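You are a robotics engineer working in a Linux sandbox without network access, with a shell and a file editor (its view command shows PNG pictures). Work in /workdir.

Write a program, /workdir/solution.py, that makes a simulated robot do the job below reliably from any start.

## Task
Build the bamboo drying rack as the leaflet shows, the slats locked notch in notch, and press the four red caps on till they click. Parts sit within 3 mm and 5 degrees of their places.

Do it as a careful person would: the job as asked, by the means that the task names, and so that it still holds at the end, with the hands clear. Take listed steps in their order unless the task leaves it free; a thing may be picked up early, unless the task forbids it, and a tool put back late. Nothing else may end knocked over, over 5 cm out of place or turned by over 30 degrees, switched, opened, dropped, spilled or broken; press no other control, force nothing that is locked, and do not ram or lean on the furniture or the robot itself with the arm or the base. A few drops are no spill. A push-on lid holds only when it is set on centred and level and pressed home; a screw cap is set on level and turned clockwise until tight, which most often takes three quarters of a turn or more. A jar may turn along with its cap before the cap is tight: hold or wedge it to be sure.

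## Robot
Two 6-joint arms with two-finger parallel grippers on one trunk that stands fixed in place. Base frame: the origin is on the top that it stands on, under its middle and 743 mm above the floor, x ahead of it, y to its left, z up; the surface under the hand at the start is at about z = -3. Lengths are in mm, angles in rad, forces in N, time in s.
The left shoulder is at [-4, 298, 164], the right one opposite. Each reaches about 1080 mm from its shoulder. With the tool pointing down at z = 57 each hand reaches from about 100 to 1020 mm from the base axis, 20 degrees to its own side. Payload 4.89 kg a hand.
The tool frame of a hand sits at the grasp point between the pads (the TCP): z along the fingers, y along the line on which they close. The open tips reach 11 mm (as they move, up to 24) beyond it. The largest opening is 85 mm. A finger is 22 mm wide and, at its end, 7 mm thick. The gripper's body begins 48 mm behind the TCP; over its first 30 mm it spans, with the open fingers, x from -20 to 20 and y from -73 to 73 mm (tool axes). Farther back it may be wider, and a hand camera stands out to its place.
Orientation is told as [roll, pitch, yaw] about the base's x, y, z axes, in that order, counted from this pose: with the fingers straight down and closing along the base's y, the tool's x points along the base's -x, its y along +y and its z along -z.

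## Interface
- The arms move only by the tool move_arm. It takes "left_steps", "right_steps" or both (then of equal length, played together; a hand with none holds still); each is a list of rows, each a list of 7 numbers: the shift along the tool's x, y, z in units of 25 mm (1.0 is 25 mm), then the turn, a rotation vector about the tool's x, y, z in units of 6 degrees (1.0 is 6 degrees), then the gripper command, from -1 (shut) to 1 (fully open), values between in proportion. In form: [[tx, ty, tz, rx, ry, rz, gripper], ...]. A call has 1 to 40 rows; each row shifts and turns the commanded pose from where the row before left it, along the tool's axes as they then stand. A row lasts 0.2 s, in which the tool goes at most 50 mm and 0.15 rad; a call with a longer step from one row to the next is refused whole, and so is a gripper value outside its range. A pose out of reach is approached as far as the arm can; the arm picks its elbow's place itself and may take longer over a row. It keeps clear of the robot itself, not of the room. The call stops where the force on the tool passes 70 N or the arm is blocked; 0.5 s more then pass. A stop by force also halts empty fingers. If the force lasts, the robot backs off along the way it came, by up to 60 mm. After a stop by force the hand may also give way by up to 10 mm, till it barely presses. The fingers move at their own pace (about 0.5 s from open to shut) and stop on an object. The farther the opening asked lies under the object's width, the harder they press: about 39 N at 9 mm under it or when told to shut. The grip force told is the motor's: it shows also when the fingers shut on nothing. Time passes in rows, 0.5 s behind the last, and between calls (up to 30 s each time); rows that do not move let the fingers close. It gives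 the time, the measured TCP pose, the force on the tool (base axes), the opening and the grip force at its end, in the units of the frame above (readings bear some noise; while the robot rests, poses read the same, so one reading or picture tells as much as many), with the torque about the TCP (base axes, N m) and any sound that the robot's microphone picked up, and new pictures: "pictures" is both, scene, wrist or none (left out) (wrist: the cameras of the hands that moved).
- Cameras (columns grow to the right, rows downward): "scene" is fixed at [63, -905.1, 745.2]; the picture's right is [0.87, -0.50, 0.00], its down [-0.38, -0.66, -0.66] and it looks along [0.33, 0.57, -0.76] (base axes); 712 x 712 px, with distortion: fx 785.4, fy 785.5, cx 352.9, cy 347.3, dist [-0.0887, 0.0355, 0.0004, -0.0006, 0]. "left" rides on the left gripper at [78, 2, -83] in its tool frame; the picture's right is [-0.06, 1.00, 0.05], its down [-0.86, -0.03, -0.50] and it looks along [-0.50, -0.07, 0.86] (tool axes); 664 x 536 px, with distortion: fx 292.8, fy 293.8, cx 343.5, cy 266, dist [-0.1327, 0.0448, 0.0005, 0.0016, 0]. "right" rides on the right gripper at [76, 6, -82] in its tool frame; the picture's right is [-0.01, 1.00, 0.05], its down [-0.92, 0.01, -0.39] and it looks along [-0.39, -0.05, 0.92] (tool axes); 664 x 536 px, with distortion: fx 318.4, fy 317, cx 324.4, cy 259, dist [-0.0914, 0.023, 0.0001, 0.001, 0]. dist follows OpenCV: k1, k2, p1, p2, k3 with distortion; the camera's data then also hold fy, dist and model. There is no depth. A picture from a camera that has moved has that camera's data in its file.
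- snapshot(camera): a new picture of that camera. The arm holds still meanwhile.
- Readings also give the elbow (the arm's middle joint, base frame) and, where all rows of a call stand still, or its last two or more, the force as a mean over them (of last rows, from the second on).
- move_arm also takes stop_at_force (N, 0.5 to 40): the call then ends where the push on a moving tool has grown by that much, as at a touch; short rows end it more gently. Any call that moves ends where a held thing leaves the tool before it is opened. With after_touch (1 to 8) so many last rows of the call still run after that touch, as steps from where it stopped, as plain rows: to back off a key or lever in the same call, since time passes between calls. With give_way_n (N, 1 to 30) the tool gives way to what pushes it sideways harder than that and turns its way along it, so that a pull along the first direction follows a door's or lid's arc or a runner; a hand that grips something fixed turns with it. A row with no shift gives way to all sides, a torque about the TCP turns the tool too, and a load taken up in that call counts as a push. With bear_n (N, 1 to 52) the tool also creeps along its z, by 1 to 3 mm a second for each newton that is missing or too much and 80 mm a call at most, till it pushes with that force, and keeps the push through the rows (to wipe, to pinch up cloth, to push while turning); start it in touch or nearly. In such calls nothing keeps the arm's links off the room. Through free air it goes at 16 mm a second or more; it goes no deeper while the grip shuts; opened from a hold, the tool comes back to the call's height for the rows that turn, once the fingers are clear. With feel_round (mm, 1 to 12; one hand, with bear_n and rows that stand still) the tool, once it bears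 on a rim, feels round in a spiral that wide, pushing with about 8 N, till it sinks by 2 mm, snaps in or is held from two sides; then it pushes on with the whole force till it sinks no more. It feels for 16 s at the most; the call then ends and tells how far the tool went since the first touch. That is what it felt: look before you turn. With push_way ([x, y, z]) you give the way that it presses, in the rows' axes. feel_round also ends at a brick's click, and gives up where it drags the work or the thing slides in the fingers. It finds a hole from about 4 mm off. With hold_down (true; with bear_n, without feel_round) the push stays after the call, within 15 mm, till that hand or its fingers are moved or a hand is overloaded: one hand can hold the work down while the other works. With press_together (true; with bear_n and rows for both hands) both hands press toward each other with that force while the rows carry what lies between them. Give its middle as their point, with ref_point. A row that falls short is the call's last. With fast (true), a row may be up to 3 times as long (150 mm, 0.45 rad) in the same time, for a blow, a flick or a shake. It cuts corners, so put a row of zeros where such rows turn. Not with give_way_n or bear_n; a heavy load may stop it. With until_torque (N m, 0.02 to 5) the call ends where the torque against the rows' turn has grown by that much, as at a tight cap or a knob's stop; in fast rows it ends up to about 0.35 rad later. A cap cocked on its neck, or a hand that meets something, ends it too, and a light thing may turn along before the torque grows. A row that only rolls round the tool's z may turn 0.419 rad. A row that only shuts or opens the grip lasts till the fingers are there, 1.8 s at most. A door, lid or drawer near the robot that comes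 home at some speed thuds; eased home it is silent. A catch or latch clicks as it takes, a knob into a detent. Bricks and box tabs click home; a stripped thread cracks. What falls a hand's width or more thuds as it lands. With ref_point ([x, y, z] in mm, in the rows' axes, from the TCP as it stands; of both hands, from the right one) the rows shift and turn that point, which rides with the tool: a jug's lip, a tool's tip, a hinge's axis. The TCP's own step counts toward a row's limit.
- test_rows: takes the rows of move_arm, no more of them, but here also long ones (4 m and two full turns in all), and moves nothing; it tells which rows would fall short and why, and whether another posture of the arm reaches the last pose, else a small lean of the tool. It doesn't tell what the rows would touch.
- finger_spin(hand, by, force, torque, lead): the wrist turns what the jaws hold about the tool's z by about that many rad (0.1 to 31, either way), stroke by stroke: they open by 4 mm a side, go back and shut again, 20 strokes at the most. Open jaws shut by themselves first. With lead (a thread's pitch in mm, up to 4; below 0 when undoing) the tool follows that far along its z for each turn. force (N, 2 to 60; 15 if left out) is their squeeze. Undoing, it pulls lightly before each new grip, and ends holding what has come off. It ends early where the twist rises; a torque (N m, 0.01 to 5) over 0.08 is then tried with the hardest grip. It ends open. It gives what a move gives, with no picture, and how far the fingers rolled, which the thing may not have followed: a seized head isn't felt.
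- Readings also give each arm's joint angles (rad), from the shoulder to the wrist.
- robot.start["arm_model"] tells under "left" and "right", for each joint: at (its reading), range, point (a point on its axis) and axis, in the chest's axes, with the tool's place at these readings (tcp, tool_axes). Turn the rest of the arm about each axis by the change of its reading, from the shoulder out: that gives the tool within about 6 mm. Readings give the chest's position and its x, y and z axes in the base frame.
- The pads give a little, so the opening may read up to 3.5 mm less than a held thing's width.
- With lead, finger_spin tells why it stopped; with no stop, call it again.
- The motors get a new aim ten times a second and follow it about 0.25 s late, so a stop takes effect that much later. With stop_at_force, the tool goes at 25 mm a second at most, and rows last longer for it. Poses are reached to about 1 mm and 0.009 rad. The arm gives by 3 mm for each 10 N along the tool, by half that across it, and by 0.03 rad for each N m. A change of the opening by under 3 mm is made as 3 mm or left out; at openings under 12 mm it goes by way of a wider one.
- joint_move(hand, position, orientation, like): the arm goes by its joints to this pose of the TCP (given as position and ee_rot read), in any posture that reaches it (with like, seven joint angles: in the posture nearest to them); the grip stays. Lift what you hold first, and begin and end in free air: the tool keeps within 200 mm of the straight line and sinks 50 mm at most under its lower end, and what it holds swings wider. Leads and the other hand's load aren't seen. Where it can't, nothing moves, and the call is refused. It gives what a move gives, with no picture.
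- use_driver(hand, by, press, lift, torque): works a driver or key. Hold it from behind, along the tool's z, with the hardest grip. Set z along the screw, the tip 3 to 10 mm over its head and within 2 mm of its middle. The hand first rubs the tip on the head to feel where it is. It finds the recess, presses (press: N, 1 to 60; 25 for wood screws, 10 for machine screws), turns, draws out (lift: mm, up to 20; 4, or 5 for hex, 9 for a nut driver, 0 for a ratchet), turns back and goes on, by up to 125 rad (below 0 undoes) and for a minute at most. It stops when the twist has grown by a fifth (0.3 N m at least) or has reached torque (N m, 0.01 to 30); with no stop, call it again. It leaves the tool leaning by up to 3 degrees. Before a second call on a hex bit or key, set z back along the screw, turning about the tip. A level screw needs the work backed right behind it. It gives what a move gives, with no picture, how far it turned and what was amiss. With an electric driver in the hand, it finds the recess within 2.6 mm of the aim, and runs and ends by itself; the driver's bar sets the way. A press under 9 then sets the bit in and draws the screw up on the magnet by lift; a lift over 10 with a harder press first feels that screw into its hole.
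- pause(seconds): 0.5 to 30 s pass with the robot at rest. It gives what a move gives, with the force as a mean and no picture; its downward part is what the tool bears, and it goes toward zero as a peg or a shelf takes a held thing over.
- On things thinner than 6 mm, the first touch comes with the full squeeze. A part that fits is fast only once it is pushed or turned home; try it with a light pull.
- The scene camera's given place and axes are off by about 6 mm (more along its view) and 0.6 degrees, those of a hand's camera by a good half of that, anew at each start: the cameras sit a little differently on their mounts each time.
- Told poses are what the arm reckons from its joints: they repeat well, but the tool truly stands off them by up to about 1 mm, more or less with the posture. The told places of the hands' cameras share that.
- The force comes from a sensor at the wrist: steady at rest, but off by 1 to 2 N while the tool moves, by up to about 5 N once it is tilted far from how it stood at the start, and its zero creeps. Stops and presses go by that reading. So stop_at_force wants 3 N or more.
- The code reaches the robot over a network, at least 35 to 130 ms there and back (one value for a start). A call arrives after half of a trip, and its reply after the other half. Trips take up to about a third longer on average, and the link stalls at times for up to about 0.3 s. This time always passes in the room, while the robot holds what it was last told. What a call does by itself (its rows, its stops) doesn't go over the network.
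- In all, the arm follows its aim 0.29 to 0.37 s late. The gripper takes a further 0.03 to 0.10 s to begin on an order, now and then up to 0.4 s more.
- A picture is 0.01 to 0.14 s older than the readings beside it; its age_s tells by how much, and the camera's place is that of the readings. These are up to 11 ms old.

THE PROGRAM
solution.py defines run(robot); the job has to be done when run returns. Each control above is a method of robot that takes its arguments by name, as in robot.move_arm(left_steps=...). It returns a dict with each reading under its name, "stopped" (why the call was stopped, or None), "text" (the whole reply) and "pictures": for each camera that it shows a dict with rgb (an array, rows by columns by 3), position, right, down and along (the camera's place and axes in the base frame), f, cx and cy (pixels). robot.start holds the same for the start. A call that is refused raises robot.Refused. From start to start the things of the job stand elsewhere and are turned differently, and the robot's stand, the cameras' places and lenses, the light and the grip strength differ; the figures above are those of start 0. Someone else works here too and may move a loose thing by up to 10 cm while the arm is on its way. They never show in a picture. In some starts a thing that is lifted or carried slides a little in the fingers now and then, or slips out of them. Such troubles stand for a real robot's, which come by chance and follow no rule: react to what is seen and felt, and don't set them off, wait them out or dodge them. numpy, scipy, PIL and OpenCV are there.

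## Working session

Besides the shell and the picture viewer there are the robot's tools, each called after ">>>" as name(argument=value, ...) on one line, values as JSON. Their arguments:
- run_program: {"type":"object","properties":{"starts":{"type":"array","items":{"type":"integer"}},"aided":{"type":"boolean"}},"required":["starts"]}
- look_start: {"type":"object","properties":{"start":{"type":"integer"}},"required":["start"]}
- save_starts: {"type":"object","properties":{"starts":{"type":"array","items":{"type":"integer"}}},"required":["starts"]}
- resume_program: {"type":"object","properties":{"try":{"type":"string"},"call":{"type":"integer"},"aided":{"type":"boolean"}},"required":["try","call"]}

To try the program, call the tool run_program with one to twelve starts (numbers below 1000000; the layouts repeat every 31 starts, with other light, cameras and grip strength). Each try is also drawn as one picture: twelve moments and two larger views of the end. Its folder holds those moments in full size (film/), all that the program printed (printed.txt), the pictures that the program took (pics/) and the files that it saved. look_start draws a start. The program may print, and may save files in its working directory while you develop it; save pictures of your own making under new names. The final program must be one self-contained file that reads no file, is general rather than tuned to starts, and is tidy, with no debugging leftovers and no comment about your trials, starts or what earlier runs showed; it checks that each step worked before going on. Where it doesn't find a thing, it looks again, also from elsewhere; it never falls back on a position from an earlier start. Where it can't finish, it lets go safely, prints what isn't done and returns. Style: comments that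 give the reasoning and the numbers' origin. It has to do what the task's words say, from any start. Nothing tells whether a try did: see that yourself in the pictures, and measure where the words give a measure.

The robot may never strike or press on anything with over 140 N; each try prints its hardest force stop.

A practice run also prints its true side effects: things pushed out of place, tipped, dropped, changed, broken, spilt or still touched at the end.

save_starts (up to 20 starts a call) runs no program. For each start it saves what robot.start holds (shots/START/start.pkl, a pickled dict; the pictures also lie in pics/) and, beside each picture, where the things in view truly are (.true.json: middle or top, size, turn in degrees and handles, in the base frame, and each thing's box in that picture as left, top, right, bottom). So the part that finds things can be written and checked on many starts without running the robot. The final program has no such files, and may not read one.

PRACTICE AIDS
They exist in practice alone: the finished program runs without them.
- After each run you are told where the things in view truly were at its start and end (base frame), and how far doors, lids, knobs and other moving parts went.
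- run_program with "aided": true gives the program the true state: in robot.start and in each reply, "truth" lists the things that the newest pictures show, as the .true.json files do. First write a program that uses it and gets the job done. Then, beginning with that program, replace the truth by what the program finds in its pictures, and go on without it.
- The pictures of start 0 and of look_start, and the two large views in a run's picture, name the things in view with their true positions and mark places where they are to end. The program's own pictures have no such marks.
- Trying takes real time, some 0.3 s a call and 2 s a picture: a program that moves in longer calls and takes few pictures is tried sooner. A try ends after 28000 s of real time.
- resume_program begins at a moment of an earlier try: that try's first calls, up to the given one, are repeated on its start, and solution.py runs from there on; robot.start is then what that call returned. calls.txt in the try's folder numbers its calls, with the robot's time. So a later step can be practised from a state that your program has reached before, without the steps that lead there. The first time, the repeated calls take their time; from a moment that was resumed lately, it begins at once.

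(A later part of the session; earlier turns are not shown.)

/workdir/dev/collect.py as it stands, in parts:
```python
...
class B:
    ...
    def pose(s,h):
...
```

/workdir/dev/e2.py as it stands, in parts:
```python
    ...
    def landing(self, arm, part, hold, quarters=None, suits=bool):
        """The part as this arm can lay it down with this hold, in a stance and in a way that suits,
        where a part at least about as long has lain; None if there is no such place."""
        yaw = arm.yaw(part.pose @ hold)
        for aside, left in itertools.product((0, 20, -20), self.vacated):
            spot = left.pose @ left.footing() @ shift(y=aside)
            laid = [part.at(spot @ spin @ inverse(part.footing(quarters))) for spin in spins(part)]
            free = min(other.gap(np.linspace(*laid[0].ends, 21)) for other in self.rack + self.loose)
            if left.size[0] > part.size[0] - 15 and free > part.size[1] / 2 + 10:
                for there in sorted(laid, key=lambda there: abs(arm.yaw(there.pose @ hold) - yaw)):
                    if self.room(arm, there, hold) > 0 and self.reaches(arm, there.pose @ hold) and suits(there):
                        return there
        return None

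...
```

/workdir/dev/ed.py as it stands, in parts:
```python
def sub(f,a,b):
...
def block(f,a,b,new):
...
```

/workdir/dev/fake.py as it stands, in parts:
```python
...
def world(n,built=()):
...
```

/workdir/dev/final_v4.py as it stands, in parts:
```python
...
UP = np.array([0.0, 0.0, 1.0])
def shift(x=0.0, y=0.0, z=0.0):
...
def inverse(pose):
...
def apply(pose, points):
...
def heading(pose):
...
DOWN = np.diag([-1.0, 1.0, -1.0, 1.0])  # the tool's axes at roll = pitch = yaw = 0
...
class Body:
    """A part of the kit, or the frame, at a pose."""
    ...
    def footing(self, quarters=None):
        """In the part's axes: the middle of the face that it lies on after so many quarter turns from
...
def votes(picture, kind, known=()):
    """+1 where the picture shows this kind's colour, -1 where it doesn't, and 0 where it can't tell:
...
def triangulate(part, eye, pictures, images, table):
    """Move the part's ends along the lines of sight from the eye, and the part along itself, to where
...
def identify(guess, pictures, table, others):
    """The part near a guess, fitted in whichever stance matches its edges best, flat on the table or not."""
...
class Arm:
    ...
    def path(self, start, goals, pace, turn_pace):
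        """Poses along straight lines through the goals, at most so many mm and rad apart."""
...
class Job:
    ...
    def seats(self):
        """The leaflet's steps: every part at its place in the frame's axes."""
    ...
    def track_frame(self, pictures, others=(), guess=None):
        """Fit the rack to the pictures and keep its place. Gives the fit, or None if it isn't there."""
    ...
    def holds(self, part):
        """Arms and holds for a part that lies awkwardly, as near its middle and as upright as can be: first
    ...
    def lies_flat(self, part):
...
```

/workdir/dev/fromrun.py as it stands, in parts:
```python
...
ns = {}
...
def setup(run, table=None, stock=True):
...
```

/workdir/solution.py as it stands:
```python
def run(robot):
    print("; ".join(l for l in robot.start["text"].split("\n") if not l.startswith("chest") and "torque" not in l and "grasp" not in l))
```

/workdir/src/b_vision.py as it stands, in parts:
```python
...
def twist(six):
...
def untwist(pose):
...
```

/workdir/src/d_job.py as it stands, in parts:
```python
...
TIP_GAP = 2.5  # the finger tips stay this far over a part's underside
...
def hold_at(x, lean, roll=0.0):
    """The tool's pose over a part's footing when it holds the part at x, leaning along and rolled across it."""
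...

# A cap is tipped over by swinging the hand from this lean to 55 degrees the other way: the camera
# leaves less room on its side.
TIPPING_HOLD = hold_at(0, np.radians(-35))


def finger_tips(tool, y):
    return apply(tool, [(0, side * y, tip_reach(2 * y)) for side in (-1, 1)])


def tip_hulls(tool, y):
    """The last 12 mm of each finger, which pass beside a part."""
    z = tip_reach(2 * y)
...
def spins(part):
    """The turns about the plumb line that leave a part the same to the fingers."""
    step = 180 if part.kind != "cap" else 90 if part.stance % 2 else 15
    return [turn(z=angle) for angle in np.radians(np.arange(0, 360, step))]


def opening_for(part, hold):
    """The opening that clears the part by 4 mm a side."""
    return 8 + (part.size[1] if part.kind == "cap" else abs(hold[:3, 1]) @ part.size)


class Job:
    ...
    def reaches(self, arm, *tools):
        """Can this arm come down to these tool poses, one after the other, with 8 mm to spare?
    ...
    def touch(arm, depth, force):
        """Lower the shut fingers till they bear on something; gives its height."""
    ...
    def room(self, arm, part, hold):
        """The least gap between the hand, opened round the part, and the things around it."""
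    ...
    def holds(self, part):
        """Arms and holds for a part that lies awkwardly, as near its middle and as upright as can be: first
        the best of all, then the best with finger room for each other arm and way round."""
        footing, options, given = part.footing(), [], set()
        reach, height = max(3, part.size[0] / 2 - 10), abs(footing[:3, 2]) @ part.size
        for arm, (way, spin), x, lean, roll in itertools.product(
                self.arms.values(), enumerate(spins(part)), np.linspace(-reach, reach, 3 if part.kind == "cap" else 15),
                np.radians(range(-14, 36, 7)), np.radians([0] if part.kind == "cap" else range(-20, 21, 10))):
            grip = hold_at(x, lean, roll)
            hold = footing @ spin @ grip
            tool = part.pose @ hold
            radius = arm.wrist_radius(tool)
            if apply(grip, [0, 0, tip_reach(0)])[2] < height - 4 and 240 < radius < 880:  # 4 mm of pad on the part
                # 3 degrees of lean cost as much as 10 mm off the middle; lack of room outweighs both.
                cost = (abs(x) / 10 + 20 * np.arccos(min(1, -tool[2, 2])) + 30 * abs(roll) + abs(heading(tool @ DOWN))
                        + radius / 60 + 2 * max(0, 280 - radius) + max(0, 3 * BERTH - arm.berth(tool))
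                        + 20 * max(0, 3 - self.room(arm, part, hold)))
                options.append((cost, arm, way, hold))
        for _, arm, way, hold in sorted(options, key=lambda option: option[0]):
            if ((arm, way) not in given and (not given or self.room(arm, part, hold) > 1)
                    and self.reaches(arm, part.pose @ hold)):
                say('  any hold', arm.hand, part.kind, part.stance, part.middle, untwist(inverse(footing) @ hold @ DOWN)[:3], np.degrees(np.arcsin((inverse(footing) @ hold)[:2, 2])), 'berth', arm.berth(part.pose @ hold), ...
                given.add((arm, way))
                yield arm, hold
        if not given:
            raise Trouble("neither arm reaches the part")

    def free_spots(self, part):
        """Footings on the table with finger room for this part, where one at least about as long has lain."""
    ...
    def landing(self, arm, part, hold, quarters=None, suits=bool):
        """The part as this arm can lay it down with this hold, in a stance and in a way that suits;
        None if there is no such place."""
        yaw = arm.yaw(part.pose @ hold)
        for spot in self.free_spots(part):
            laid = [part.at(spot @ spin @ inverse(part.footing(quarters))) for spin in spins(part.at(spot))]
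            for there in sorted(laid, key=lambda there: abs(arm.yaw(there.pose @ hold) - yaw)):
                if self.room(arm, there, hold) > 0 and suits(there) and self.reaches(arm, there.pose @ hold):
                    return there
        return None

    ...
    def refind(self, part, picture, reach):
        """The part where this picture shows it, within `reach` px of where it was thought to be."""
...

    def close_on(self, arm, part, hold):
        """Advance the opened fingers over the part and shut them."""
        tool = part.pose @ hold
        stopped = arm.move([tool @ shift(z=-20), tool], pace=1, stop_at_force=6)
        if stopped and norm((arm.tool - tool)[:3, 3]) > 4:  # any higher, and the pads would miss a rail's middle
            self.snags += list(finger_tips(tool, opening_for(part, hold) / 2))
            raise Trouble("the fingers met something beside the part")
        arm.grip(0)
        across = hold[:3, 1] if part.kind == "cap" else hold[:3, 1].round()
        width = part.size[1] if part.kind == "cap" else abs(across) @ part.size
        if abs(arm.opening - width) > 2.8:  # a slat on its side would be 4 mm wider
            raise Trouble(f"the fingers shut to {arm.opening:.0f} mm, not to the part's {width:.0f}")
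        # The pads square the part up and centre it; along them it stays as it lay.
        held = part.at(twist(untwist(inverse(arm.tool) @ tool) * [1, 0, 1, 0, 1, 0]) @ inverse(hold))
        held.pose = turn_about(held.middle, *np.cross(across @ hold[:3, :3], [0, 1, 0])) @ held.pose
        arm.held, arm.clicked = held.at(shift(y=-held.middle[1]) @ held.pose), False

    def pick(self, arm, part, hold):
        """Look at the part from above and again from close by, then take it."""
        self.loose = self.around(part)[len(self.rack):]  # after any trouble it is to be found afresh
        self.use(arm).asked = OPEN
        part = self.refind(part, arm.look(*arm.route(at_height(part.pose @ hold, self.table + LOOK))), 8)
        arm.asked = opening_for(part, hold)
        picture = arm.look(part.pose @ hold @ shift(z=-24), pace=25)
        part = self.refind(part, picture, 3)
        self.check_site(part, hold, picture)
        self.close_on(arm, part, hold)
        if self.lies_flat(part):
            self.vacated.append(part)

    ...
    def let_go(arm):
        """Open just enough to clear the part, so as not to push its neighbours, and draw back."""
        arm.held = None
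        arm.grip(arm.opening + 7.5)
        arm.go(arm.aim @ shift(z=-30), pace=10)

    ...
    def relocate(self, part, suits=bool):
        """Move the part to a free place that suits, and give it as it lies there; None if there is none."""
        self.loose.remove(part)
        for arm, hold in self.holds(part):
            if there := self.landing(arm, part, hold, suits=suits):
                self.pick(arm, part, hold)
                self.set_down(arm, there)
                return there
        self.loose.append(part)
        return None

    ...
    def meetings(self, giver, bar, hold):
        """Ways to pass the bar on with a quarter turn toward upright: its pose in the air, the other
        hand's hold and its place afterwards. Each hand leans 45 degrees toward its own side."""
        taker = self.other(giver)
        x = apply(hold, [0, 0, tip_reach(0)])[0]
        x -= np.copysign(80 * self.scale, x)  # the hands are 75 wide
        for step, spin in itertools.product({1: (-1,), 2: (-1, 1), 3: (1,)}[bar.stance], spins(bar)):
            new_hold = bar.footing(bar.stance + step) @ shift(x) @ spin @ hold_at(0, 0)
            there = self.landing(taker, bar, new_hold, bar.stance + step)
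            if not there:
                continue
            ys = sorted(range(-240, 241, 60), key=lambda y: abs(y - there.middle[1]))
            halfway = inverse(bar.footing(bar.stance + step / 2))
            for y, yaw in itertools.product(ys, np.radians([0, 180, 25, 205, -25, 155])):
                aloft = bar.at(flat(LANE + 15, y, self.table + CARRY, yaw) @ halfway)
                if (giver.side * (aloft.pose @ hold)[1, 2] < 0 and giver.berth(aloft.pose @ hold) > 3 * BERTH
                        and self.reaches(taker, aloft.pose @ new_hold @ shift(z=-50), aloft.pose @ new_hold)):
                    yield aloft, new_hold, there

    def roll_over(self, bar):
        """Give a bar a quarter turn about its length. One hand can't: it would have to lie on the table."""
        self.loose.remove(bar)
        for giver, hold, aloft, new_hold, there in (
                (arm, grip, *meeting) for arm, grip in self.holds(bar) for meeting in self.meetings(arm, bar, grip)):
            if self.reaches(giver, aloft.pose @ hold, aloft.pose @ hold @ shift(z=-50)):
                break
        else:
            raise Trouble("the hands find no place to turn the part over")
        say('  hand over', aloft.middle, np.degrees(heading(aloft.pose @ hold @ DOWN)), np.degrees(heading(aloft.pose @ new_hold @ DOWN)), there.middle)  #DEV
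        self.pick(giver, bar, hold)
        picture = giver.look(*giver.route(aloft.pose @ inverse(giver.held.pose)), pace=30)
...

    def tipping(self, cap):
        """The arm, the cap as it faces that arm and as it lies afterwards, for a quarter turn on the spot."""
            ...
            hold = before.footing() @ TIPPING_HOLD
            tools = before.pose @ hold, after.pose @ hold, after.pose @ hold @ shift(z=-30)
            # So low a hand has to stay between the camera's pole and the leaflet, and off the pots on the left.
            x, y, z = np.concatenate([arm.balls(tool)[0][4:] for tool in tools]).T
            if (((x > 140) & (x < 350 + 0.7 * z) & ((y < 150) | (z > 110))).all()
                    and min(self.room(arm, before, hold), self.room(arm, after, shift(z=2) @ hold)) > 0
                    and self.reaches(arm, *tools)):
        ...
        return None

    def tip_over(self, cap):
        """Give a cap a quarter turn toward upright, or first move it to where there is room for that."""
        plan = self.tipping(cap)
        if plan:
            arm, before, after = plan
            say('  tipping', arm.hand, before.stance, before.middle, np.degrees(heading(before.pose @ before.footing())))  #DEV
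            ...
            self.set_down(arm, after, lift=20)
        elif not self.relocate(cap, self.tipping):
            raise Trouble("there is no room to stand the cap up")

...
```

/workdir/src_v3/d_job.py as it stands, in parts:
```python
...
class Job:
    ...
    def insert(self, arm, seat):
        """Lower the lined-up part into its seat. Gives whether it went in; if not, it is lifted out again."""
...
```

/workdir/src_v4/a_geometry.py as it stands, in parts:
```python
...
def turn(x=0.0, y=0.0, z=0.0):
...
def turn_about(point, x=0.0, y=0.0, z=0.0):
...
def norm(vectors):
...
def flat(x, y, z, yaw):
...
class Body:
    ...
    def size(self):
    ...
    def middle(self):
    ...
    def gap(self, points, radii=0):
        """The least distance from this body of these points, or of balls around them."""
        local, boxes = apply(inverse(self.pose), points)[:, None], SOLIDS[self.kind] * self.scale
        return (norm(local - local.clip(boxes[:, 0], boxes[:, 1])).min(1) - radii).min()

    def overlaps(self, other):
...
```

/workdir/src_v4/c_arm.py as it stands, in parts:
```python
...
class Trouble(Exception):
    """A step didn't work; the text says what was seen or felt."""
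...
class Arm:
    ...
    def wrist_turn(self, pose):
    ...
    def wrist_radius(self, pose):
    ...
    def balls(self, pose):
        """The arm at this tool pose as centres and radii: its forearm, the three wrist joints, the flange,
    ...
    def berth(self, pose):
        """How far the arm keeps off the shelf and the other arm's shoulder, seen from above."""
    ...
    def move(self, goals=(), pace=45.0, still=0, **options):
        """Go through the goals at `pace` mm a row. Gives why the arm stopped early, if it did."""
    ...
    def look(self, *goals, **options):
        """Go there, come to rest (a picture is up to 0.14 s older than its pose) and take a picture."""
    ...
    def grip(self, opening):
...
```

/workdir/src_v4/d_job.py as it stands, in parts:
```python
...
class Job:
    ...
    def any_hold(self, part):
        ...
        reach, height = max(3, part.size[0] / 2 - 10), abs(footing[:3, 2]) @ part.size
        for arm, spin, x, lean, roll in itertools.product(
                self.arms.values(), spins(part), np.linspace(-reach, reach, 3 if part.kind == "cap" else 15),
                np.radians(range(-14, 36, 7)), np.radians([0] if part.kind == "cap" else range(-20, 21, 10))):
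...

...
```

View /workdir/v/m.png

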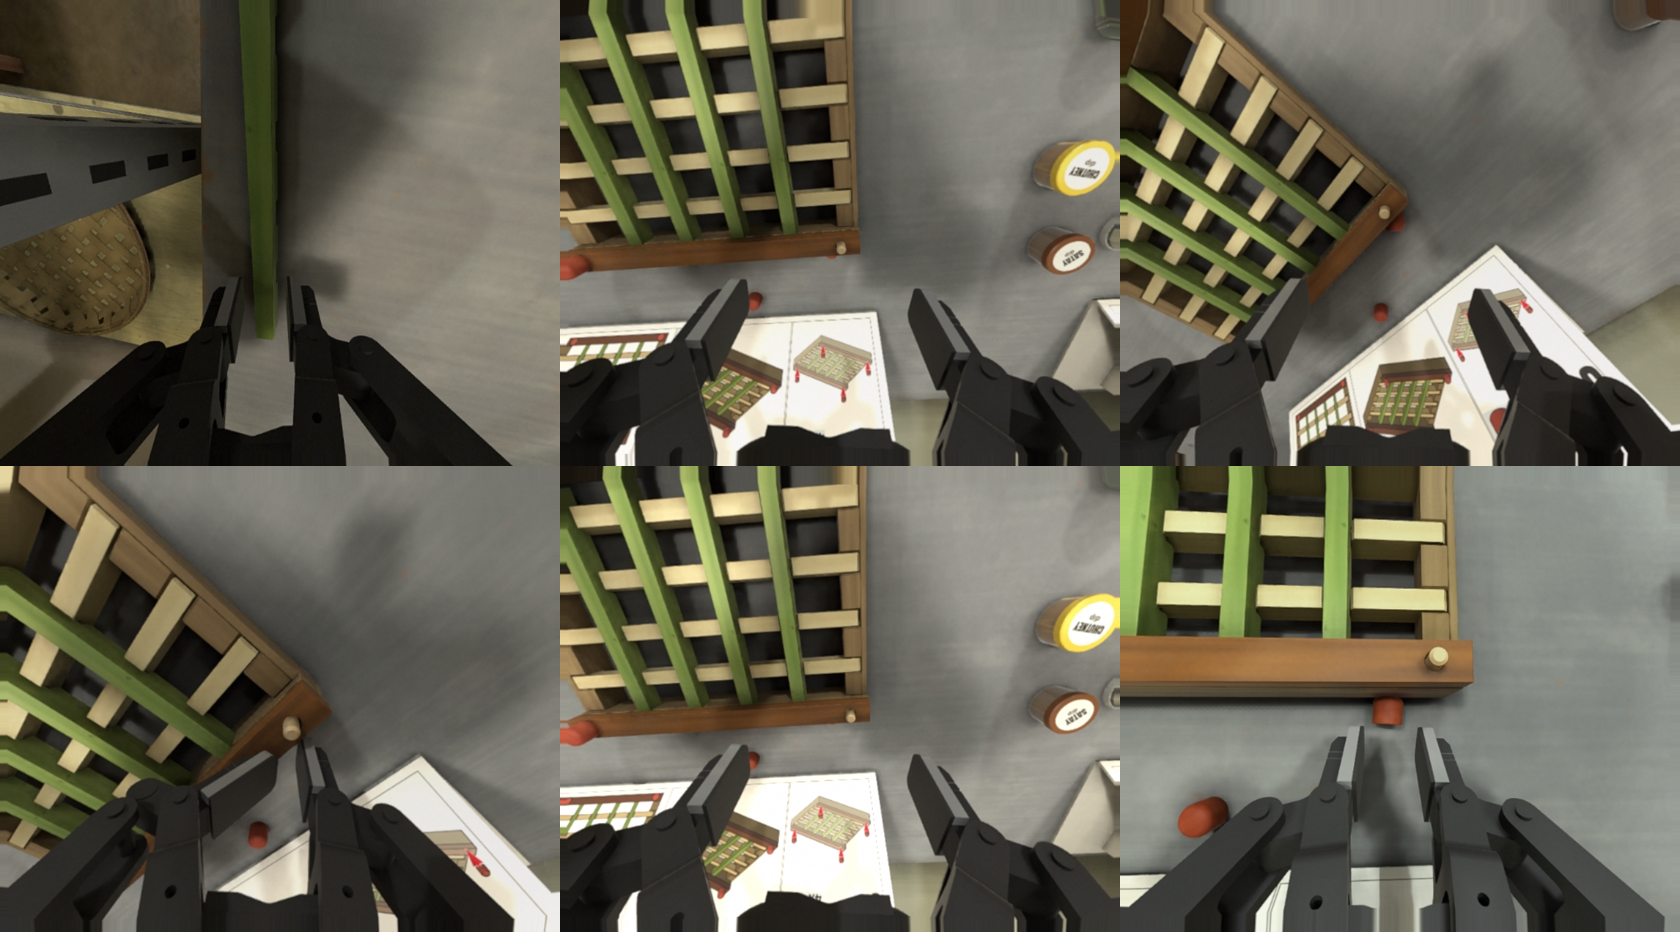

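>>> resume_program(try="039_start3102", call=180)

```text
start 3102: the program ran to its end; ended at 466 s after 0 calls; force stops 1, the hardest at 70 N; side effects: lat short3 is still touched; picture: runs/042_start3102/film.png
truly, at the start (base frame, mm): rack frame middle [282.0, 53.0, 23.0], turned -2.0 degrees; long slat middle [323.0, -153.0, 2.0], turned -3.0 degrees; short slat middle [304.0, -326.0, 2.0], turned -2.0 degrees; long slat middle [321.0, -190.0, 2.0], turned 0.0 degrees; short slat middle [342.0, -388.0, 2.0], turned 178.0 degrees; long slat middle [308.0, -225.0, 2.0], turned 2.0 degrees; short slat middle [355.0, -427.0, 2.0], turned -1.0 degrees; long slat middle [488.0, -301.0, 2.0], turned -11.0 degrees; short slat middle [318.0, -481.0, 2.0], turned -176.0 degrees; top rail middle [340.0, 260.0, -1.0], turned -4.0 degrees; top rail middle [279.0, 216.0, -1.0], turned 0.0 degrees; peg cap middle [463.0, 305.0, 2.0], turned 55.0 degrees; peg cap middle [428.0, -112.0, 2.0], turned -86.0 degrees; peg cap middle [469.0, 101.0, 2.0], turned 98.0 degrees; peg cap middle [341.0, -97.0, 2.0], turned -6.0 degrees; leaflet middle [594.0, 10.0, 126.0], turned -93.0 degrees
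truly, at the end (base frame, mm): rack frame middle [282.0, 53.0, 23.0], turned -2.0 degrees; long slat middle [284.0, 117.0, 14.0], turned -2.0 degrees; long slat middle [283.0, 74.0, 14.0], turned -2.0 degrees; long slat middle [281.0, 32.0, 14.0], turned -2.0 degrees; long slat middle [279.0, -10.0, 14.0], turned -2.0 degrees; short slat middle [318.0, -480.0, 3.0], turned -176.0 degrees; top rail middle [340.0, 260.0, -1.0], turned -4.0 degrees; top rail middle [279.0, 216.0, -1.0], turned 0.0 degrees; peg cap middle [463.0, 305.0, 2.0], turned 55.0 degrees; peg cap middle [428.0, -112.0, 2.0], turned -86.0 degrees; peg cap middle [469.0, 101.0, 2.0], turned 98.0 degrees; pale steaming tray middle [473.0, -835.0, -132.0], turned 45.0 degrees
t: 466.1; left_position: [299.4, 380.8, 559.2]; left_ee_rot: [-0.004, 0.0, -0.003]; left_force: [-0.5, 0.0, 0.1]; left_mean force: [-0.75, -0.49, 0.05]; left_gripper_width: 85.1; left_joint angles: [-0.428, -0.471, 0.0, 1.321, 0.85, 1.567, -0.431]; left_elbow: [-112.0, 334.0, 542.9]; right_position: [374.9, -472.4, 22.8]; right_ee_rot: [-0.176, -0.002, 0.073]; right_force: [0.3, -0.2, 0.6]; right_mean force: [-0.75, 1.03, 4.62]; right_gripper_width: 12.8; right_joint angles: [-0.476, -0.044, 0.0, 2.649, 2.698, 1.721, -0.557]; right_elbow: [47.0, -404.9, 589.1]; right joints allow a turn about the tool's z of: [3.491, -2.443]; stops so far: 1, the hardest at 70 N; stopped in row 1 (right hand): the force on the tool passed its limit at 70 N (the readings are from after the stop); the commanded pose is now the measured one
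```

```bash
cd /workdir && cp dev/final_v4.py solution.py && cat > /tmp/b.py <<'EOF'
import sys; sys.path.insert(0,'/workdir/dev')
from fromrun import *
np.set_printoptions(precision=1, suppress=True)
J,pics,load=setup('039_start3107',stock=False)
J.seated=J.seats()[:10]
J.use=lambda arm: arm
for group in ([499,501,503,505,507],[544,546,548,550,552]):
    ps=[load(n) for n in group]; J.track_frame(ps)
    c=apply(ps[2].tool,[-35,0,0]); c[2]=J.table
    g=Body('cap',shift(*c),J.scale)
    g=triangulate(g,g.middle+430*UP,ps,[votes(p,'cap',J.rack) for p in ps],J.table)
    part=identify(g,ps,J.table,J.rack)
    print(part.middle,apply(inverse(J.frame.pose),part.middle)/J.scale,part.stance,J.lies_flat(part),np.degrees(heading(part.pose@part.footing())),part.match,part.all.round(),part.ratios)
    for k,(arm,hold) in zip(range(3),J.holds(part)): print(np.degrees(heading(part.pose@hold@DOWN)))
EOF
python3 /tmp/b.py
```

```text
#0 shelf [466.2 -682.6] 7.45
#0   frame [-1.3 -0.6 0.7 -1.0 1.4 0.5] 0.84
[450.3  -1.3   7. ] [ 108.4 -120.7    9. ] 1 True 134.94349377851867 0.7465753424657534 [54. 58. 28. 48. 52. 48. 48. 52. 37. 60. 72. 72. 75. 69.] [0. 0.]
#0   any hold right cap 1 [450.3 -1.3 7.0] [0.0 0.0 26.3] [0.0 0.0] berth 299.40 room 0.00
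44.94349377977463
#0   frame [9.5 -11.7 0.7 -0.0 0.8 -3.3] 0.85
[460.8   2.7   7. ] [ 101.8 -119.7    9. ] 1 True 6.063094355536645 0.9166666666666666 [56. 60. 83. 86. 92. 89. 64. 57. 54. 57. 55. 58. 52. 51.] [0. 0.]
#0   any hold left cap 1 [460.8 2.7 7.0] [16.7 0.0 28.3] [-35.0 0.0] berth 342.53 room 3.12
6.062961806037608
#0   any hold right cap 1 [460.8 2.7 7.0] [16.7 0.0 28.3] [-35.0 0.0] berth 344.40 room 3.12
6.062961806037608
#0   any hold left cap 1 [460.8 2.7 7.0] [8.8 -0.0 28.3] [-14.0 0.0] berth 346.06 room 1.40
-173.9369528420103
```

```bash
cd /workdir && cp -r src dev/src_v4 && cat > /tmp/e.py <<'EOF'
import sys; sys.path.insert(0,'dev')
from ed import *
sub('G','''        """The least distance from this body of these points, or of balls around them."""
        local, boxes = apply(inverse(self.pose), points)[:, None], SOLIDS[self.kind] * self.scale
        return (norm(local - local.clip(boxes[:, 0], boxes[:, 1])).min(1) - radii).min()
''','''        """The least distance from this body of these points, or of balls around them; below 0 within it."""
        local, boxes = apply(inverse(self.pose), points)[:, None], SOLIDS[self.kind] * self.scale
        beyond = np.maximum(boxes[:, 0] - local, local - boxes[:, 1])
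        return ((norm(beyond.clip(min=0)) + beyond.max(2).clip(max=0)).min(1) - radii).min()

    def breadth(self, direction):
        """The part's extent along a direction that is given in its own axes."""
        return np.abs([0, norm(direction[:2]), direction[2]] if self.kind == "cap" else direction) @ self.size
''')
sub('J','''# A cap is tipped over by swinging the hand from this lean to 55 degrees the other way: the camera
# leaves less room on its side.
TIPPING_HOLD = hold_at(0, np.radians(-35))
''','''# A cap is tipped over by swinging the hand from this lean to 55 degrees the other way: the camera
# leaves less room on its side. The tips go right down to the table, to get 5 mm of pad on the cap.
TIPPING_HOLD = shift(z=-TIP_GAP) @ hold_at(0, np.radians(-35))


def squared(part, hold):
    """What a hold becomes as the fingers shut: the pads turn a bar square to themselves."""
    if part.kind == "cap":
        return hold
    return turn_about([0, 0, part.size[2] / 2], *np.cross(hold[:3, 1], hold[:3, 1].round())) @ hold
''')
sub('J','''    """The turns about the plumb line that leave a part the same to the fingers."""
    step = 180 if part.kind != "cap" else 90 if part.stance % 2 else 15
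    return [turn(z=angle) for angle in np.radians(np.arange(0, 360, step))]
''','''    """The ways round, as turns about the plumb line, in which the fingers can take a part."""
    return [turn(z=angle) for angle in np.radians(np.arange(0, 360, 15 if part.kind == "cap" else 180))]
''')
sub('J','''    return 8 + (part.size[1] if part.kind == "cap" else abs(hold[:3, 1]) @ part.size)
''','''    return 8 + part.breadth(hold[:3, 1])
''')
sub('J','''        """Arms and holds for a part that lies awkwardly, as near its middle and as upright as can be: first
        the best of all, then the best with finger room for each other arm and way round."""''',
'''        """Arms and holds for a part that lies awkwardly, as near its middle, as upright and as square as can
        be: first the best of all, then the best with finger room for each other arm and end of the part."""''')
sub('J','''        for arm, (way, spin), x, lean, roll in itertools.product(
                self.arms.values(), enumerate(spins(part)), np.linspace(-reach, reach, 3 if part.kind == "cap" else 15),''',
'''        for arm, spin, x, lean, roll in itertools.product(
                self.arms.values(), spins(part), np.linspace(-reach, reach, 3 if part.kind == "cap" else 15),''')
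sub('J','''                cost = (abs(x) / 10 + 20 * np.arccos(min(1, -tool[2, 2])) + 30 * abs(roll) + abs(heading(tool @ DOWN))
                        + radius / 60 + 2 * max(0, 280 - radius) + max(0, 3 * BERTH - arm.berth(tool))
                        + 20 * max(0, 3 - self.room(arm, part, hold)))
                options.append((cost, arm, way, hold))''',
'''                cost = (abs(x) / 10 + 20 * np.arccos(min(1, -tool[2, 2])) + 2 * opening_for(part, hold)
                        + abs(heading(tool @ DOWN)) + radius / 60 + 2 * max(0, 280 - radius)
                        + max(0, 3 * BERTH - arm.berth(tool)) + 20 * max(0, 3 - self.room(arm, part, hold)))
                options.append((cost, arm, spin[0, 0] > 0, hold))''')
sub('J','''            laid = [part.at(spot @ spin @ inverse(part.footing(quarters))) for spin in spins(part.at(spot))]''',
'''            laid = [part.at(spot @ spin @ inverse(part.footing(quarters))) for spin in spins(part)]''')
block('J','    def close_on(self, arm, part, hold):','    def pick(self, arm, part, hold):','''    def advance(self, arm, goals, pace):
        """Bring the opened fingers toward a part, and stop at the first touch."""
        stopped = arm.move(goals, pace=pace, stop_at_force=6)
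        if stopped and norm((arm.tool - goals[-1])[:3, 3]) > 4:  # any higher, and the pads would miss a rail's middle
            self.snags += list(finger_tips(arm.tool, arm.opening / 2))
            raise Trouble("the fingers met something beside the part")

    def close_on(self, arm, part, hold):
        """Advance the opened fingers over the part and shut them."""
        tool, square = part.pose @ hold, squared(part, hold)
        self.advance(arm, part, hold, (20, 0), pace=1)
        width = part.breadth(square[:3, 1])
        if part.breadth(hold[:3, 1]) > width + 1:  # a skew bar may jam on the table, so it is turned gently
            arm.grip(width)
        arm.grip(0)
        least = part.size[2] if part.kind == "cap" else width  # a cap taken askew may turn its ends to the pads
        if not least - 2.8 < arm.opening < width + 2.8:  # a slat on its side would be 4 mm wider
            raise Trouble(f"the fingers shut to {arm.opening:.0f} mm, not to the part's {width:.0f}")
        # The pads centre the part; along them it stays as it lay.
        held = part.at(twist(untwist(inverse(arm.tool) @ tool) * [1, 0, 1, 0, 1, 0]) @ inverse(square))
        arm.held, arm.clicked = held.at(shift(y=-held.middle[1]) @ held.pose), False

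''')
block('J','    def advance(self, arm, goals, pace):','    def close_on(self, arm, part, hold):','''    def advance(self, arm, part, hold, gaps, pace):
        """Bring the opened fingers to so many mm short of their hold, and stop at the first touch."""
        goals = [part.pose @ hold @ shift(z=-gap) for gap in gaps]
        stopped = arm.move(goals, pace=pace, stop_at_force=6)
        if stopped and norm((arm.tool - goals[-1])[:3, 3]) > 4:  # any higher, and the pads would miss a rail's middle
            self.snags += list(finger_tips(part.pose @ hold, opening_for(part, hold) / 2))
            raise Trouble("the fingers met something beside the part")

''')
sub('J','''        arm.asked = opening_for(part, hold)
        picture = arm.look(part.pose @ hold @ shift(z=-24), pace=25)
''','''        arm.asked = opening_for(part, hold)
        self.advance(arm, part, hold, [24], pace=5)
        picture = arm.look()
''')
sub('J','''        arm.held = None
        arm.grip(arm.opening + 7.5)
''','''        # The fingers close round a cap that has slid up between them, and then read less than its width.
        width = max(arm.opening, arm.held.breadth(arm.held.pose[1, :3]) - 1.5 if arm.held else 0)
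        arm.held = None
        arm.grip(width + 7.5)
''')
sub('J','''self.landing(arm, part, hold, suits=suits):''','''self.landing(arm, part, squared(part, hold), suits=suits):''')
sub('J','''                if (giver.side * (aloft.pose @ hold)[1, 2] < 0 and giver.berth(aloft.pose @ hold) > 3 * BERTH
                        and self.reaches(taker, aloft.pose @ new_hold @ shift(z=-50), aloft.pose @ new_hold)):
''','''                drawn_back = aloft.pose @ hold @ shift(z=-50)
                if (giver.side * drawn_back[1, 2] < 0 and giver.berth(drawn_back) > 2 * BERTH
                        and self.reaches(taker, aloft.pose @ new_hold @ shift(z=-50), aloft.pose @ new_hold)):
''')
sub('J','''        for giver, hold, aloft, new_hold, there in (
                (arm, grip, *meeting) for arm, grip in self.holds(bar) for meeting in self.meetings(arm, bar, grip)):
            if self.reaches(giver, aloft.pose @ hold, aloft.pose @ hold @ shift(z=-50)):
                break
''','''        for giver, hold, aloft, new_hold, there in ((arm, grip, *meeting) for arm, grip in self.holds(bar)
                                                    for meeting in self.meetings(arm, bar, squared(bar, grip))):
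            tool = aloft.pose @ squared(bar, hold)
            if self.reaches(giver, tool, tool @ shift(z=-50)):
                break
''')
sub('J','''            tools = before.pose @ hold, after.pose @ hold, after.pose @ hold @ shift(z=-30)
''','''            tools = before.pose @ hold, after.pose @ hold, after.pose @ hold @ shift(z=-30)
            released = after.at(shift(z=2) @ after.pose)  # the tips' other corner then meets the table first
''')
sub('J','''min(self.room(arm, before, hold), self.room(arm, after, shift(z=2) @ hold)) > 0''','''min(self.room(arm, before, hold), self.room(arm, released, hold)) > 0''')
sub('J','''        plan = self.tipping(cap)
        if plan:
''','''        def roomy(there):  # a cap that is put down may turn by a few degrees, which moves the wrist by some cm
            return all(self.tipping(there.at(turn_about(there.middle, z=angle) @ there.pose))
                       for angle in (0, -0.15, 0.15))

        if plan := self.tipping(cap):
''')
sub('J','''        elif not self.relocate(cap, self.tipping):''','''        elif not (self.relocate(cap, roomy) or self.relocate(cap, self.tipping)):''')
EOF
python3 /tmp/e.py && cat dev/ed.py && sed -n '/def advance/,/def lies_flat/p' src/d_job.py; cat dev/capsim.py; sed -n 1,80p dev/fake.py
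```

```text
def sub(f,a,b):
    f={'G':'a_geometry','V':'b_vision','A':'c_arm','J':'d_job','Z':'z_dev'}[f];f=f'/workdir/src/{f}.py'
    s=open(f).read();assert s.count(a)==1,(f,s.count(a),a);open(f,'w').write(s.replace(a,b))
def block(f,a,b,new):
    f={'G':'a_geometry','V':'b_vision','A':'c_arm','J':'d_job','Z':'z_dev'}[f];f=f'/workdir/src/{f}.py'
    s=open(f).read();assert s.count(a)==1,(a,s.count(a));i=s.index(a);j=s.index(b,i+1);open(f,'w').write(s[:i]+new+s[j:])
    def advance(self, arm, part, hold, gaps, pace):
        """Bring the opened fingers to so many mm short of their hold, and stop at the first touch."""
        goals = [part.pose @ hold @ shift(z=-gap) for gap in gaps]
        stopped = arm.move(goals, pace=pace, stop_at_force=6)
        if stopped and norm((arm.tool - goals[-1])[:3, 3]) > 4:  # any higher, and the pads would miss a rail's middle
            self.snags += list(finger_tips(part.pose @ hold, opening_for(part, hold) / 2))
            raise Trouble("the fingers met something beside the part")

    def close_on(self, arm, part, hold):
        """Advance the opened fingers over the part and shut them."""
        tool, square = part.pose @ hold, squared(part, hold)
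        self.advance(arm, part, hold, (20, 0), pace=1)
        width = part.breadth(square[:3, 1])
        if part.breadth(hold[:3, 1]) > width + 1:  # a skew bar may jam on the table, so it is turned gently
            arm.grip(width)
        arm.grip(0)
        least = part.size[2] if part.kind == "cap" else width  # a cap taken askew may turn its ends to the pads
        if not least - 2.8 < arm.opening < width + 2.8:  # a slat on its side would be 4 mm wider
            raise Trouble(f"the fingers shut to {arm.opening:.0f} mm, not to the part's {width:.0f}")
        # The pads centre the part; along them it stays as it lay.
        held = part.at(twist(untwist(inverse(arm.tool) @ tool) * [1, 0, 1, 0, 1, 0]) @ inverse(square))
        arm.held, arm.clicked = held.at(shift(y=-held.middle[1]) @ held.pose), False

    def pick(self, arm, part, hold):
        """Look at the part from above and again from close by, then take it."""
        self.loose = self.around(part)[len(self.rack):]  # after any trouble it is to be found afresh
        self.use(arm).asked = OPEN
        part = self.refind(part, arm.look(*arm.route(at_height(part.pose @ hold, self.table + LOOK))), 8)
        arm.asked = opening_for(part, hold)
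        self.advance(arm, part, hold, [24], pace=5)
        picture = arm.look()
        part = self.refind(part, picture, 3)
        self.check_site(part, hold, picture)
        self.close_on(arm, part, hold)
        if self.lies_flat(part):
            self.vacated.append(part)

    def lies_flat(self, part):
from fake import *
import lib,collections
lib.say=lambda *a:None
C=collections.Counter();part=int(sys.argv[1]);N=int(sys.argv[2]);t0=time.time()
for n in range(part,31,2):
    J,F=world(n,('long','short','rail'));rng=np.random.default_rng(n)
    J.vacated.sort(key=lambda p:(list(COUNT).index(p.kind),norm(p.middle-J.frame.middle)))
    caps,vac,seated=list(J.loose),list(J.vacated),list(J.seated);S=[s for s in J.seats() if s.kind=='cap'];row=[]
    def pick(arm,p,hold): J.loose=J.around(p)[len(J.rack):];J.vacated.append(p);J.picks+=1
    def set_down(arm,there,lift=0): J.loose.append(there)
    J.pick,J.set_down,J.inspect=pick,set_down,lambda p:p
    for i in range(N):
        k=int(rng.integers(len(caps)));J.loose=caps[k+1:];J.vacated=vac+caps[:k+1];J.seated=seated+S[:k];J.picks=0
        while True:
            xy=J.frame.middle[:2]+rng.uniform(-260,260,2)
            if 22<J.frame.gap([[*xy,10]])<110 and abs(apply(inverse(J.frame.pose),[*xy,0])[:2]/J.frame.size[:2]).max()>.5 and 170<xy[0]<510 and all(norm(o.middle[:2]-xy)>30 for o in J.loose): break
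        cap=Body('cap',np.eye(4),J.scale);st=1+(i%4==3);yaw=rng.uniform(0,6.28);cap=cap.at(flat(*xy,J.table,yaw)@inverse(cap.footing(st)));J.loose.append(cap)
        try:
            J.tidy();J.loose=J.loose[-1:];J.choose(S[k]);r=str(J.picks);C['ok']+=1
        except Trouble as e: r='X(%d,%d,%d,s%d,p%d %s)'%(*xy,np.degrees(yaw),st,J.picks,str(e)[9:22]);C[str(e)]+=1
        row.append(r)
    print(n,J.frame.middle[:2],' '.join(row),'%.0fs'%(time.time()-t0),flush=True)
print(C)
from kin import *
import lib
class Fake:
    Refused=KeyError
    def __init__(s,n):
        s.start=pickle.load(open(f'/workdir/shots/{n}/start.pkl','rb'));s.K={h:Kin(s.start,h) for h in('left','right')};s.n=0
    def test_rows(s,**k):
        h=list(k)[0][:-6];s.n+=1;a=s.J.arms[h]
        out=s.K[h].follow(s.q[h],a.aim,k[h+'_steps'])
        ok=all(o and (a.wrist_radius(T)>255 or T[2,3]>60) for q,o,T in out)
        return {'text':'ok' if ok else 'short'}
def world(n,built=()):
    F=Fake(n);J=F.J=Job(F);F.q={}
    for h,a in J.arms.items():
        a.aim=a.parking;F.q[h],ok=F.K[h].ik(a.aim,np.array([0,-.3,1.5,1.2,1.57,0]));assert ok
    sc=TR.scale(n)
    def B(k,t): return Body(k,flat(*t['centre'][:2],tz,np.radians(t['yaw'])),sc)
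    f=TR.truth(n,'frame')[0];tz=f['foot_top_z'][0];J.frame=B('frame',f)
    for k in COUNT:(J.vacated if k in built else J.loose).extend(B(k,t) for t in TR.truth(n,k))
    J.seated=[s for s in J.seats() if s.kind in built]
    y=min(-535,min(p.ends[:,1].min() for p in J.loose+J.vacated)-45)
    for a in J.arms.values():a.shelf=flat(240,y,0,0)
    J.use=lambda a:a
    return J,F
```

```bash
cd /workdir && cat > /tmp/e.py <<'EOF'
import sys; sys.path.insert(0,'dev')
from ed import *
sub('J','''        # The fingers close round a cap that has slid up between them, and then read less than its width.
        width = max(arm.opening, arm.held.breadth(arm.held.pose[1, :3]) - 1.5 if arm.held else 0)
''','''        # The tips close under a cap that slides up between the fingers, so the opening may read too small.
        width = max(arm.opening, arm.held.size.min() if arm.held else 0)
''')
EOF
python3 /tmp/e.py && cat build.sh && nproc && ./build.sh && cp dev/final_v4.py solution.py && python3 /tmp/b.py; cd dev; (timeout 500 python3 capsim.py 0 4 > /tmp/c0.txt 2>&1 &) ; timeout 500 python3 capsim.py 1 4 > /tmp/c1.txt 2>&1; cat /tmp/c0.txt /tmp/c1.txt
```

```text
#!/bin/bash
cd /workdir
if [ "$1" = final ]; then for f in src/[a-y]_*.py; do grep -v '#DEV' $f; echo; echo; done | sed -e :a -e '/^\n*$/{$d;N;ba' -e '}' > solution.py
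else for f in src/[a-z]_*.py; do cat $f; echo; echo; done > solution.py; fi
python3 -c "import ast;ast.parse(open('solution.py').read())" && wc -l solution.py
2
1869 solution.py
#0 shelf [466.2 -682.6] 7.45
#0   frame [-1.3 -0.6 0.7 -1.0 1.4 0.5] 0.84
[450.3  -1.3   7. ] [ 108.4 -120.7    9. ] 1 True 134.94349377851867 0.7465753424657534 [54. 58. 28. 48. 52. 48. 48. 52. 37. 60. 72. 72. 75. 69.] [0. 0.]
#0   any hold left cap 1 [450.3 -1.3 7.0] [-8.3 -14.4 28.3] [16.7 29.8] berth 332.45 room 2.24
14.94309044184517
#0   any hold right cap 1 [450.3 -1.3 7.0] [-8.3 -14.4 28.3] [16.7 29.8] berth 337.29 room 2.24
14.94309044184517
#0   frame [9.5 -11.7 0.7 -0.0 0.8 -3.3] 0.85
[460.8   2.7   7. ] [ 101.8 -119.7    9. ] 1 True 6.063094355536645 0.9166666666666666 [56. 60. 83. 86. 92. 89. 64. 57. 54. 57. 55. 58. 52. 51.] [0. 0.]
#0   any hold left cap 1 [460.8 2.7 7.0] [16.7 0.0 28.3] [-35.0 0.0] berth 342.53 room 3.12
6.062961806037608
#0   any hold right cap 1 [460.8 2.7 7.0] [16.7 0.0 28.3] [-35.0 0.0] berth 344.40 room 3.12
6.062961806037608
#0   any hold left cap 1 [460.8 2.7 7.0] [8.8 -0.0 28.3] [-14.0 0.0] berth 346.06 room 1.40
-173.9369528420103
0 [ 280. -171.] 2 2 2 3 399s
2 [282.  53.] 2 2 2 3 439s
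```

```bash
cd /workdir/dev && head -20 lib.py; cat > roomy.py <<'EOF'
from fake import *
import lib,collections
lib.say=lambda *a:None
for n in map(int,sys.argv[1:]):
    J,F=world(n,('long','short','rail'))
    J.vacated.sort(key=lambda p:(list(COUNT).index(p.kind),norm(p.middle-J.frame.middle)))
    cnt=[0]
    def tr(**k):
        cnt[0]+=1; h=list(k)[0][:-6];a=J.arms[h];T=a.aim;ok=True
        for r in k[h+'_steps']:
            T=T@twist(np.array(r[:6])*np.repeat([ROW_SHIFT,ROW_TURN],3)); ok&=a.wrist_radius(T)>260 or T[2,3]>60
        return {'text':'ok' if ok else 'short'}
    F.test_rows=tr
    cap=Body('cap',np.eye(4),J.scale);t0=time.time();print(n,J.frame.middle[:2].round())
    for i,spot in enumerate(J.free_spots(cap)):
        if i>40: break
        if i%3: continue
        ok=[a for a in range(-180,180,5) if J.tipping(cap.at(flat(*spot[:3,3],np.radians(a))@inverse(cap.footing(1))))]
        runs=[];
        for a in ok:
            if runs and a-runs[-1][1]==5: runs[-1][1]=a
            else: runs.append([a,a])
        print('  ',i,spot[:2,3].round(),runs,cnt[0],'%.0fs'%(time.time()-t0),flush=True)
EOF
timeout 550 python3 roomy.py 0 1
```

```text
import glob,pickle,sys,time
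sys.path.insert(0,'/workdir/dev')
for f in sorted(glob.glob('/workdir/src/[a-z]_*.py')): exec(compile(open(f).read(),f,'exec'))
import truth as TR
from mont import mont
np.set_printoptions(precision=2,suppress=True,linewidth=200)
def toolpose(r,h):
    T=np.eye(4);T[:3,:3]=Rotation.from_euler('xyz',r[h+'_ee_rot']).as_matrix();T[:3,3]=r[h+'_position'];return T@DOWN
def loadpics(d):
    return [Picture(c,h,toolpose(r,h),r[h+'_gripper_width'],np.eye(4)) for r in pickle.load(open(d+'/log.pkl','rb'))[1:] if 't' in r for h,c in r.get('pictures',{}).items() if h!='scene']
def draw(p,bodies,z=2,others=(),crop=None,mask=True):
    im=(255*(p.rgb/255)**0.8)
    if mask: im[~p.clear]=im[~p.clear]*0.8+[0,0,50]
    im=cv2.resize(im.clip(0,255).astype('uint8'),None,fx=z,fy=z,interpolation=cv2.INTER_CUBIC)
    for b in bodies:
        pts,n,ag=outline(b,p,[o for o in others if o is not b])
        if not len(pts): continue
        px=p.project(pts);m,f=find_edges(p,px,n,2)
        for q,a,ok in zip(px,ag,f&(abs(m)<1)):
            cv2.circle(im,tuple(int(round(((c+.5)*z-.5)*16)) for c in q),14,((0,255,255) if a else (0,0,255)) if ok else (255,0,0),-1,cv2.LINE_AA,4)
0 [ 280. -171.]
   0 [ 385. -307.] [] 0 1s
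   3 [ 315. -314.] [] 0 2s
   6 [ 489. -296.] [] 0 3s
   9 [ 438. -336.] [] 0 3s
   12 [ 299. -357.] [] 0 4s
   15 [ 457. -379.] [] 0 5s
   18 [ 352. -390.] [] 0 6s
   21 [ 411. -581.] [] 0 6s
   24 [ 481. -574.] [] 0 7s
   27 [ 307. -592.] [] 0 8s
   30 [327.  33.] [] 0 9s
   33 [ 462. -501.] [] 0 9s
   36 [ 392. -502.] [] 0 10s
   39 [ 361. -558.] [] 0 11s
1 [242.  23.]
   0 [ 275. -159.] [] 0 1s
   3 [ 205. -153.] [] 0 2s
   6 [ 380. -168.] [] 0 3s
   9 [ 327. -196.] [] 0 4s
   12 [ 188. -179.] [] 0 5s
   15 [ 229. -232.] [] 0 6s
   18 [ 333. -245.] [[85, 90]] 2 7s
   21 [ 205. -275.] [] 2 8s
   24 [ 136. -266.] [] 2 9s
   27 [ 309. -288.] [[95, 95]] 5 11s
   30 [ 392. -362.] [] 5 11s
   33 [ 234. -367.] [] 5 12s
   36 [ 164. -365.] [] 5 13s
   39 [ 205. -407.] [] 5 14s
```

```bash
cd /workdir/dev && cat > /tmp/r.py <<'EOF'
import sys; sys.path.insert(0,'/workdir/dev')
from fake import *
import lib
lib.say=lambda *a:None
for n,xy in ((0,(315,-340)),(0,(327,33)),(1,(300,-240))):
  J,F=world(n,('long','short','rail'));print(n,J.scale,xy,J.arms['right'].shelf[:2,3],J.frame.middle)
  for h in ('right','left'):
   a=J.arms[h]
   for yaw in range(-180,180,15):
    cap=Body('cap',np.eye(4),J.scale); before=cap.at(flat(*xy,J.table,np.radians(yaw))@inverse(cap.footing(1)))
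    after = cap.at(before.pose @ before.footing() @ inverse(before.footing(before.stance - 1)))
    hold = before.footing() @ TIPPING_HOLD
    tools = before.pose @ hold, after.pose @ hold, after.pose @ hold @ shift(z=-30)
    x, y, z = np.concatenate([a.balls(tool)[0][4:] for tool in tools]).T
    if x.min()>100 and (350+.7*z-x).min()>-20 and (h=='right' or xy[1]>0): print(h,yaw,round(x.min()),round((350+.7*z-x).min()),((y < 150) | (z > 110)).all(),[round(a.berth(t)) for t in tools],[round(a.wrist_radius(t)) for t in tools],round(a.wrist_turn(tools[0]),2),round(J.room(a,before,hold),1),round(J.room(a,after.at(shift(z=2)@after.pose),hold),1))
EOF
python3 /tmp/r.py
```

```text
0 0.9571428571428572 (315, -340) [ 240.   -696.19] [ 280.  -171.    23.8]
right -105 112 29 True [278, 98, 74] [372, 237, 246] -2.12 -19.1 1.7
right -90 174 33 True [282, 76, 60] [345, 289, 301] -1.91 -14.3 1.7
right -75 183 14 True [284, 41, 22] [313, 336, 352] -1.68 -17.6 1.7
right -60 146 -1 True [274, 42, 23] [277, 378, 396] -1.42 -19.1 1.7
right -45 117 -15 True [262, 58, 42] [239, 414, 434] -1.1 -27.3 1.7
right 75 119 14 True [159, 296, 309] [226, 424, 445] 2.24 1.1 -13.4
right 90 162 33 True [133, 296, 306] [265, 390, 409] 2.37 1.1 -9.7
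right 105 182 36 True [105, 292, 298] [302, 350, 367] 2.51 1.1 -10.6
right 120 121 11 True [99, 291, 290] [335, 304, 318] 2.66 1.1 -11.1
0 0.9571428571428572 (327, 33) [ 240.   -696.19] [ 280.  -171.    23.8]
right -120 154 -12 True [176, 242, 257] [678, 310, 286] -2.94 1.1 -19.6
right -105 193 17 True [139, 265, 284] [674, 323, 301] -2.73 1.1 -9.0
right -90 237 21 False [105, 272, 276] [662, 357, 341] -2.52 1.1 -9.7
right -75 239 2 False [80, 275, 274] [642, 405, 396] -2.31 1.1 -8.4
right -60 203 -13 True [68, 275, 278] [615, 460, 458] -2.08 1.1 -5.7
right 60 185 -13 False [229, 166, 162] [373, 741, 766] 0.38 -30.6 1.7
right 75 213 2 False [248, 116, 108] [381, 736, 760] 0.73 -30.6 1.7
right 90 244 21 False [266, 67, 55] [402, 720, 743] 1.06 -29.8 1.7
right 105 233 24 False [282, 27, 7] [433, 694, 715] 1.36 -30.6 1.7
right 120 176 -1 False [293, 6, -18] [470, 659, 677] 1.63 -30.6 1.7
left -120 172 -10 True [349, 60, 36] [428, 595, 613] -1.77 1.1 -5.7
left -105 230 20 False [342, 73, 52] [389, 632, 652] -1.52 1.1 -9.0
left -90 235 21 False [326, 107, 92] [355, 659, 682] -1.23 1.1 -9.7
left -75 203 2 False [308, 155, 146] [331, 677, 701] -0.91 1.1 -8.4
left -60 175 -13 True [290, 204, 200] [319, 685, 710] -0.55 1.1 -5.7
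left 60 197 -13 False [123, 331, 356] [553, 425, 426] 2.02 -30.4 1.7
left 75 233 2 False [131, 329, 353] [581, 369, 364] 2.25 -29.9 1.7
left 90 227 21 False [152, 325, 346] [602, 317, 305] 2.46 -27.5 1.7
left 105 176 24 False [183, 318, 336] [616, 277, 257] 2.67 -30.2 1.7
left 120 140 -5 False [220, 303, 319] [622, 256, 232] 2.87 -30.4 1.7
1 0.9392857142857143 (300, -240) [ 240. -535.] [242.   23.   19.3]
right -90 160 45 True [159, 22, 5] [410, 243, 247] -2.19 -22.0 1.6
right -75 185 26 True [163, -44, -57] [384, 297, 307] -1.98 -8.9 1.6
right -60 148 11 True [165, -45, -62] [352, 348, 361] -1.75 -0.8 1.6
right -45 116 -3 True [167, -26, -40] [317, 393, 410] -1.49 1.1 1.6
right 75 110 26 True [95, 198, 217] [203, 488, 511] 1.86 1.1 1.6
right 90 158 45 True [47, 196, 214] [242, 463, 484] 2.04 1.1 1.6
right 105 187 48 True [9, 188, 204] [281, 430, 449] 2.21 1.1 1.6
right 120 129 19 True [2, 179, 189] [320, 390, 406] 2.37 1.1 1.6
```

```bash
cd /workdir && cat > /tmp/a.py <<'EOF'
import sys; sys.path.insert(0,'/workdir/dev')
from fromrun import *
import fromrun
np.set_printoptions(precision=1, suppress=True)
for run,tab,groups in (('039_start3101',-7,([974,977,979,981,983,985,986],[1283,1285,1287,1289,1291,1293,1294])),('039_start3107',None,([570,572,574,576,578,580,581],))):
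  J,pics,load=setup(run,table=tab,stock=False)
  for ns_ in groups:
    load.opening=25;ps=[load(n) for n in ns_]
    c=apply(ps[2].tool,[-35,0,0]); c[2]=J.table
    g=Body('cap',shift(*c),J.scale)
    g=triangulate(g,g.middle+430*UP,ps[:5],[votes(p,'cap',[]) for p in ps[:5]],J.table)
    part=identify(g,ps[:5],J.table,[])
    fromrun.ns['say']=lambda *a:None
    out=[]
    for d in (-12,-9,-6,-3,0,3,6,9,12):
        p=part.at(turn_about(part.middle,z=np.radians(d))@part.pose)
        try:
            p1=J.refind(p,ps[5],8);p2=J.refind(p1,ps[6],3);out.append('%d: %.2f %.2f %s'%(d,p1.match,p2.match,(p2.middle-part.middle)[:2]))
        except Trouble: out.append('%d X'%d)
    print(' | '.join(out))
EOF
python3 /tmp/a.py
```

```text
#0 shelf [229.2 -541.4] -7.45
-12: 0.55 0.54 [ 0.4 -0.2] | -9: 0.62 0.50 [ 0.5 -0.4] | -6: 0.75 0.62 [0.1 0.1] | -3: 0.78 0.67 [-0.1  0.1] | 0: 0.90 0.94 [-0.5 -0.2] | 3: 0.98 0.98 [-0.5 -0. ] | 6: 0.95 0.85 [-0.2 -0.4] | 9: 0.85 0.65 [ 0.1 -0.6] | 12: 0.82 0.60 [ 0.4 -0.7]
-12: 0.65 0.58 [-0.   0.4] | -9: 0.75 0.65 [-0.3  0.4] | -6: 0.85 0.77 [-0.6  0.1] | -3: 0.87 0.98 [-0.7  0.2] | 0: 0.97 0.96 [-0.7  0.1] | 3: 0.87 0.69 [-0.3 -0.1] | 6: 0.82 0.56 [ 0.  -0.1] | 9: 0.73 0.54 [ 0.3 -0.1] | 12: 0.65 0.54 [ 0.4 -0.2]
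-12: 0.73 0.62 [0.2 0.2] | -9: 0.78 0.63 [0.1 0.4] | -6: 0.88 0.79 [-0.4  0.7] | -3: 1.00 1.00 [-0.5  0.8] | 0: 1.00 1.00 [-0.4  0.7] | 3: 1.00 0.98 [-0.4  0.6] | 6: 0.95 0.73 [-0.8  0.8] | 9: 0.80 0.65 [-1.   0.7] | 12: 0.75 0.63 [-1.1  0.7]
```

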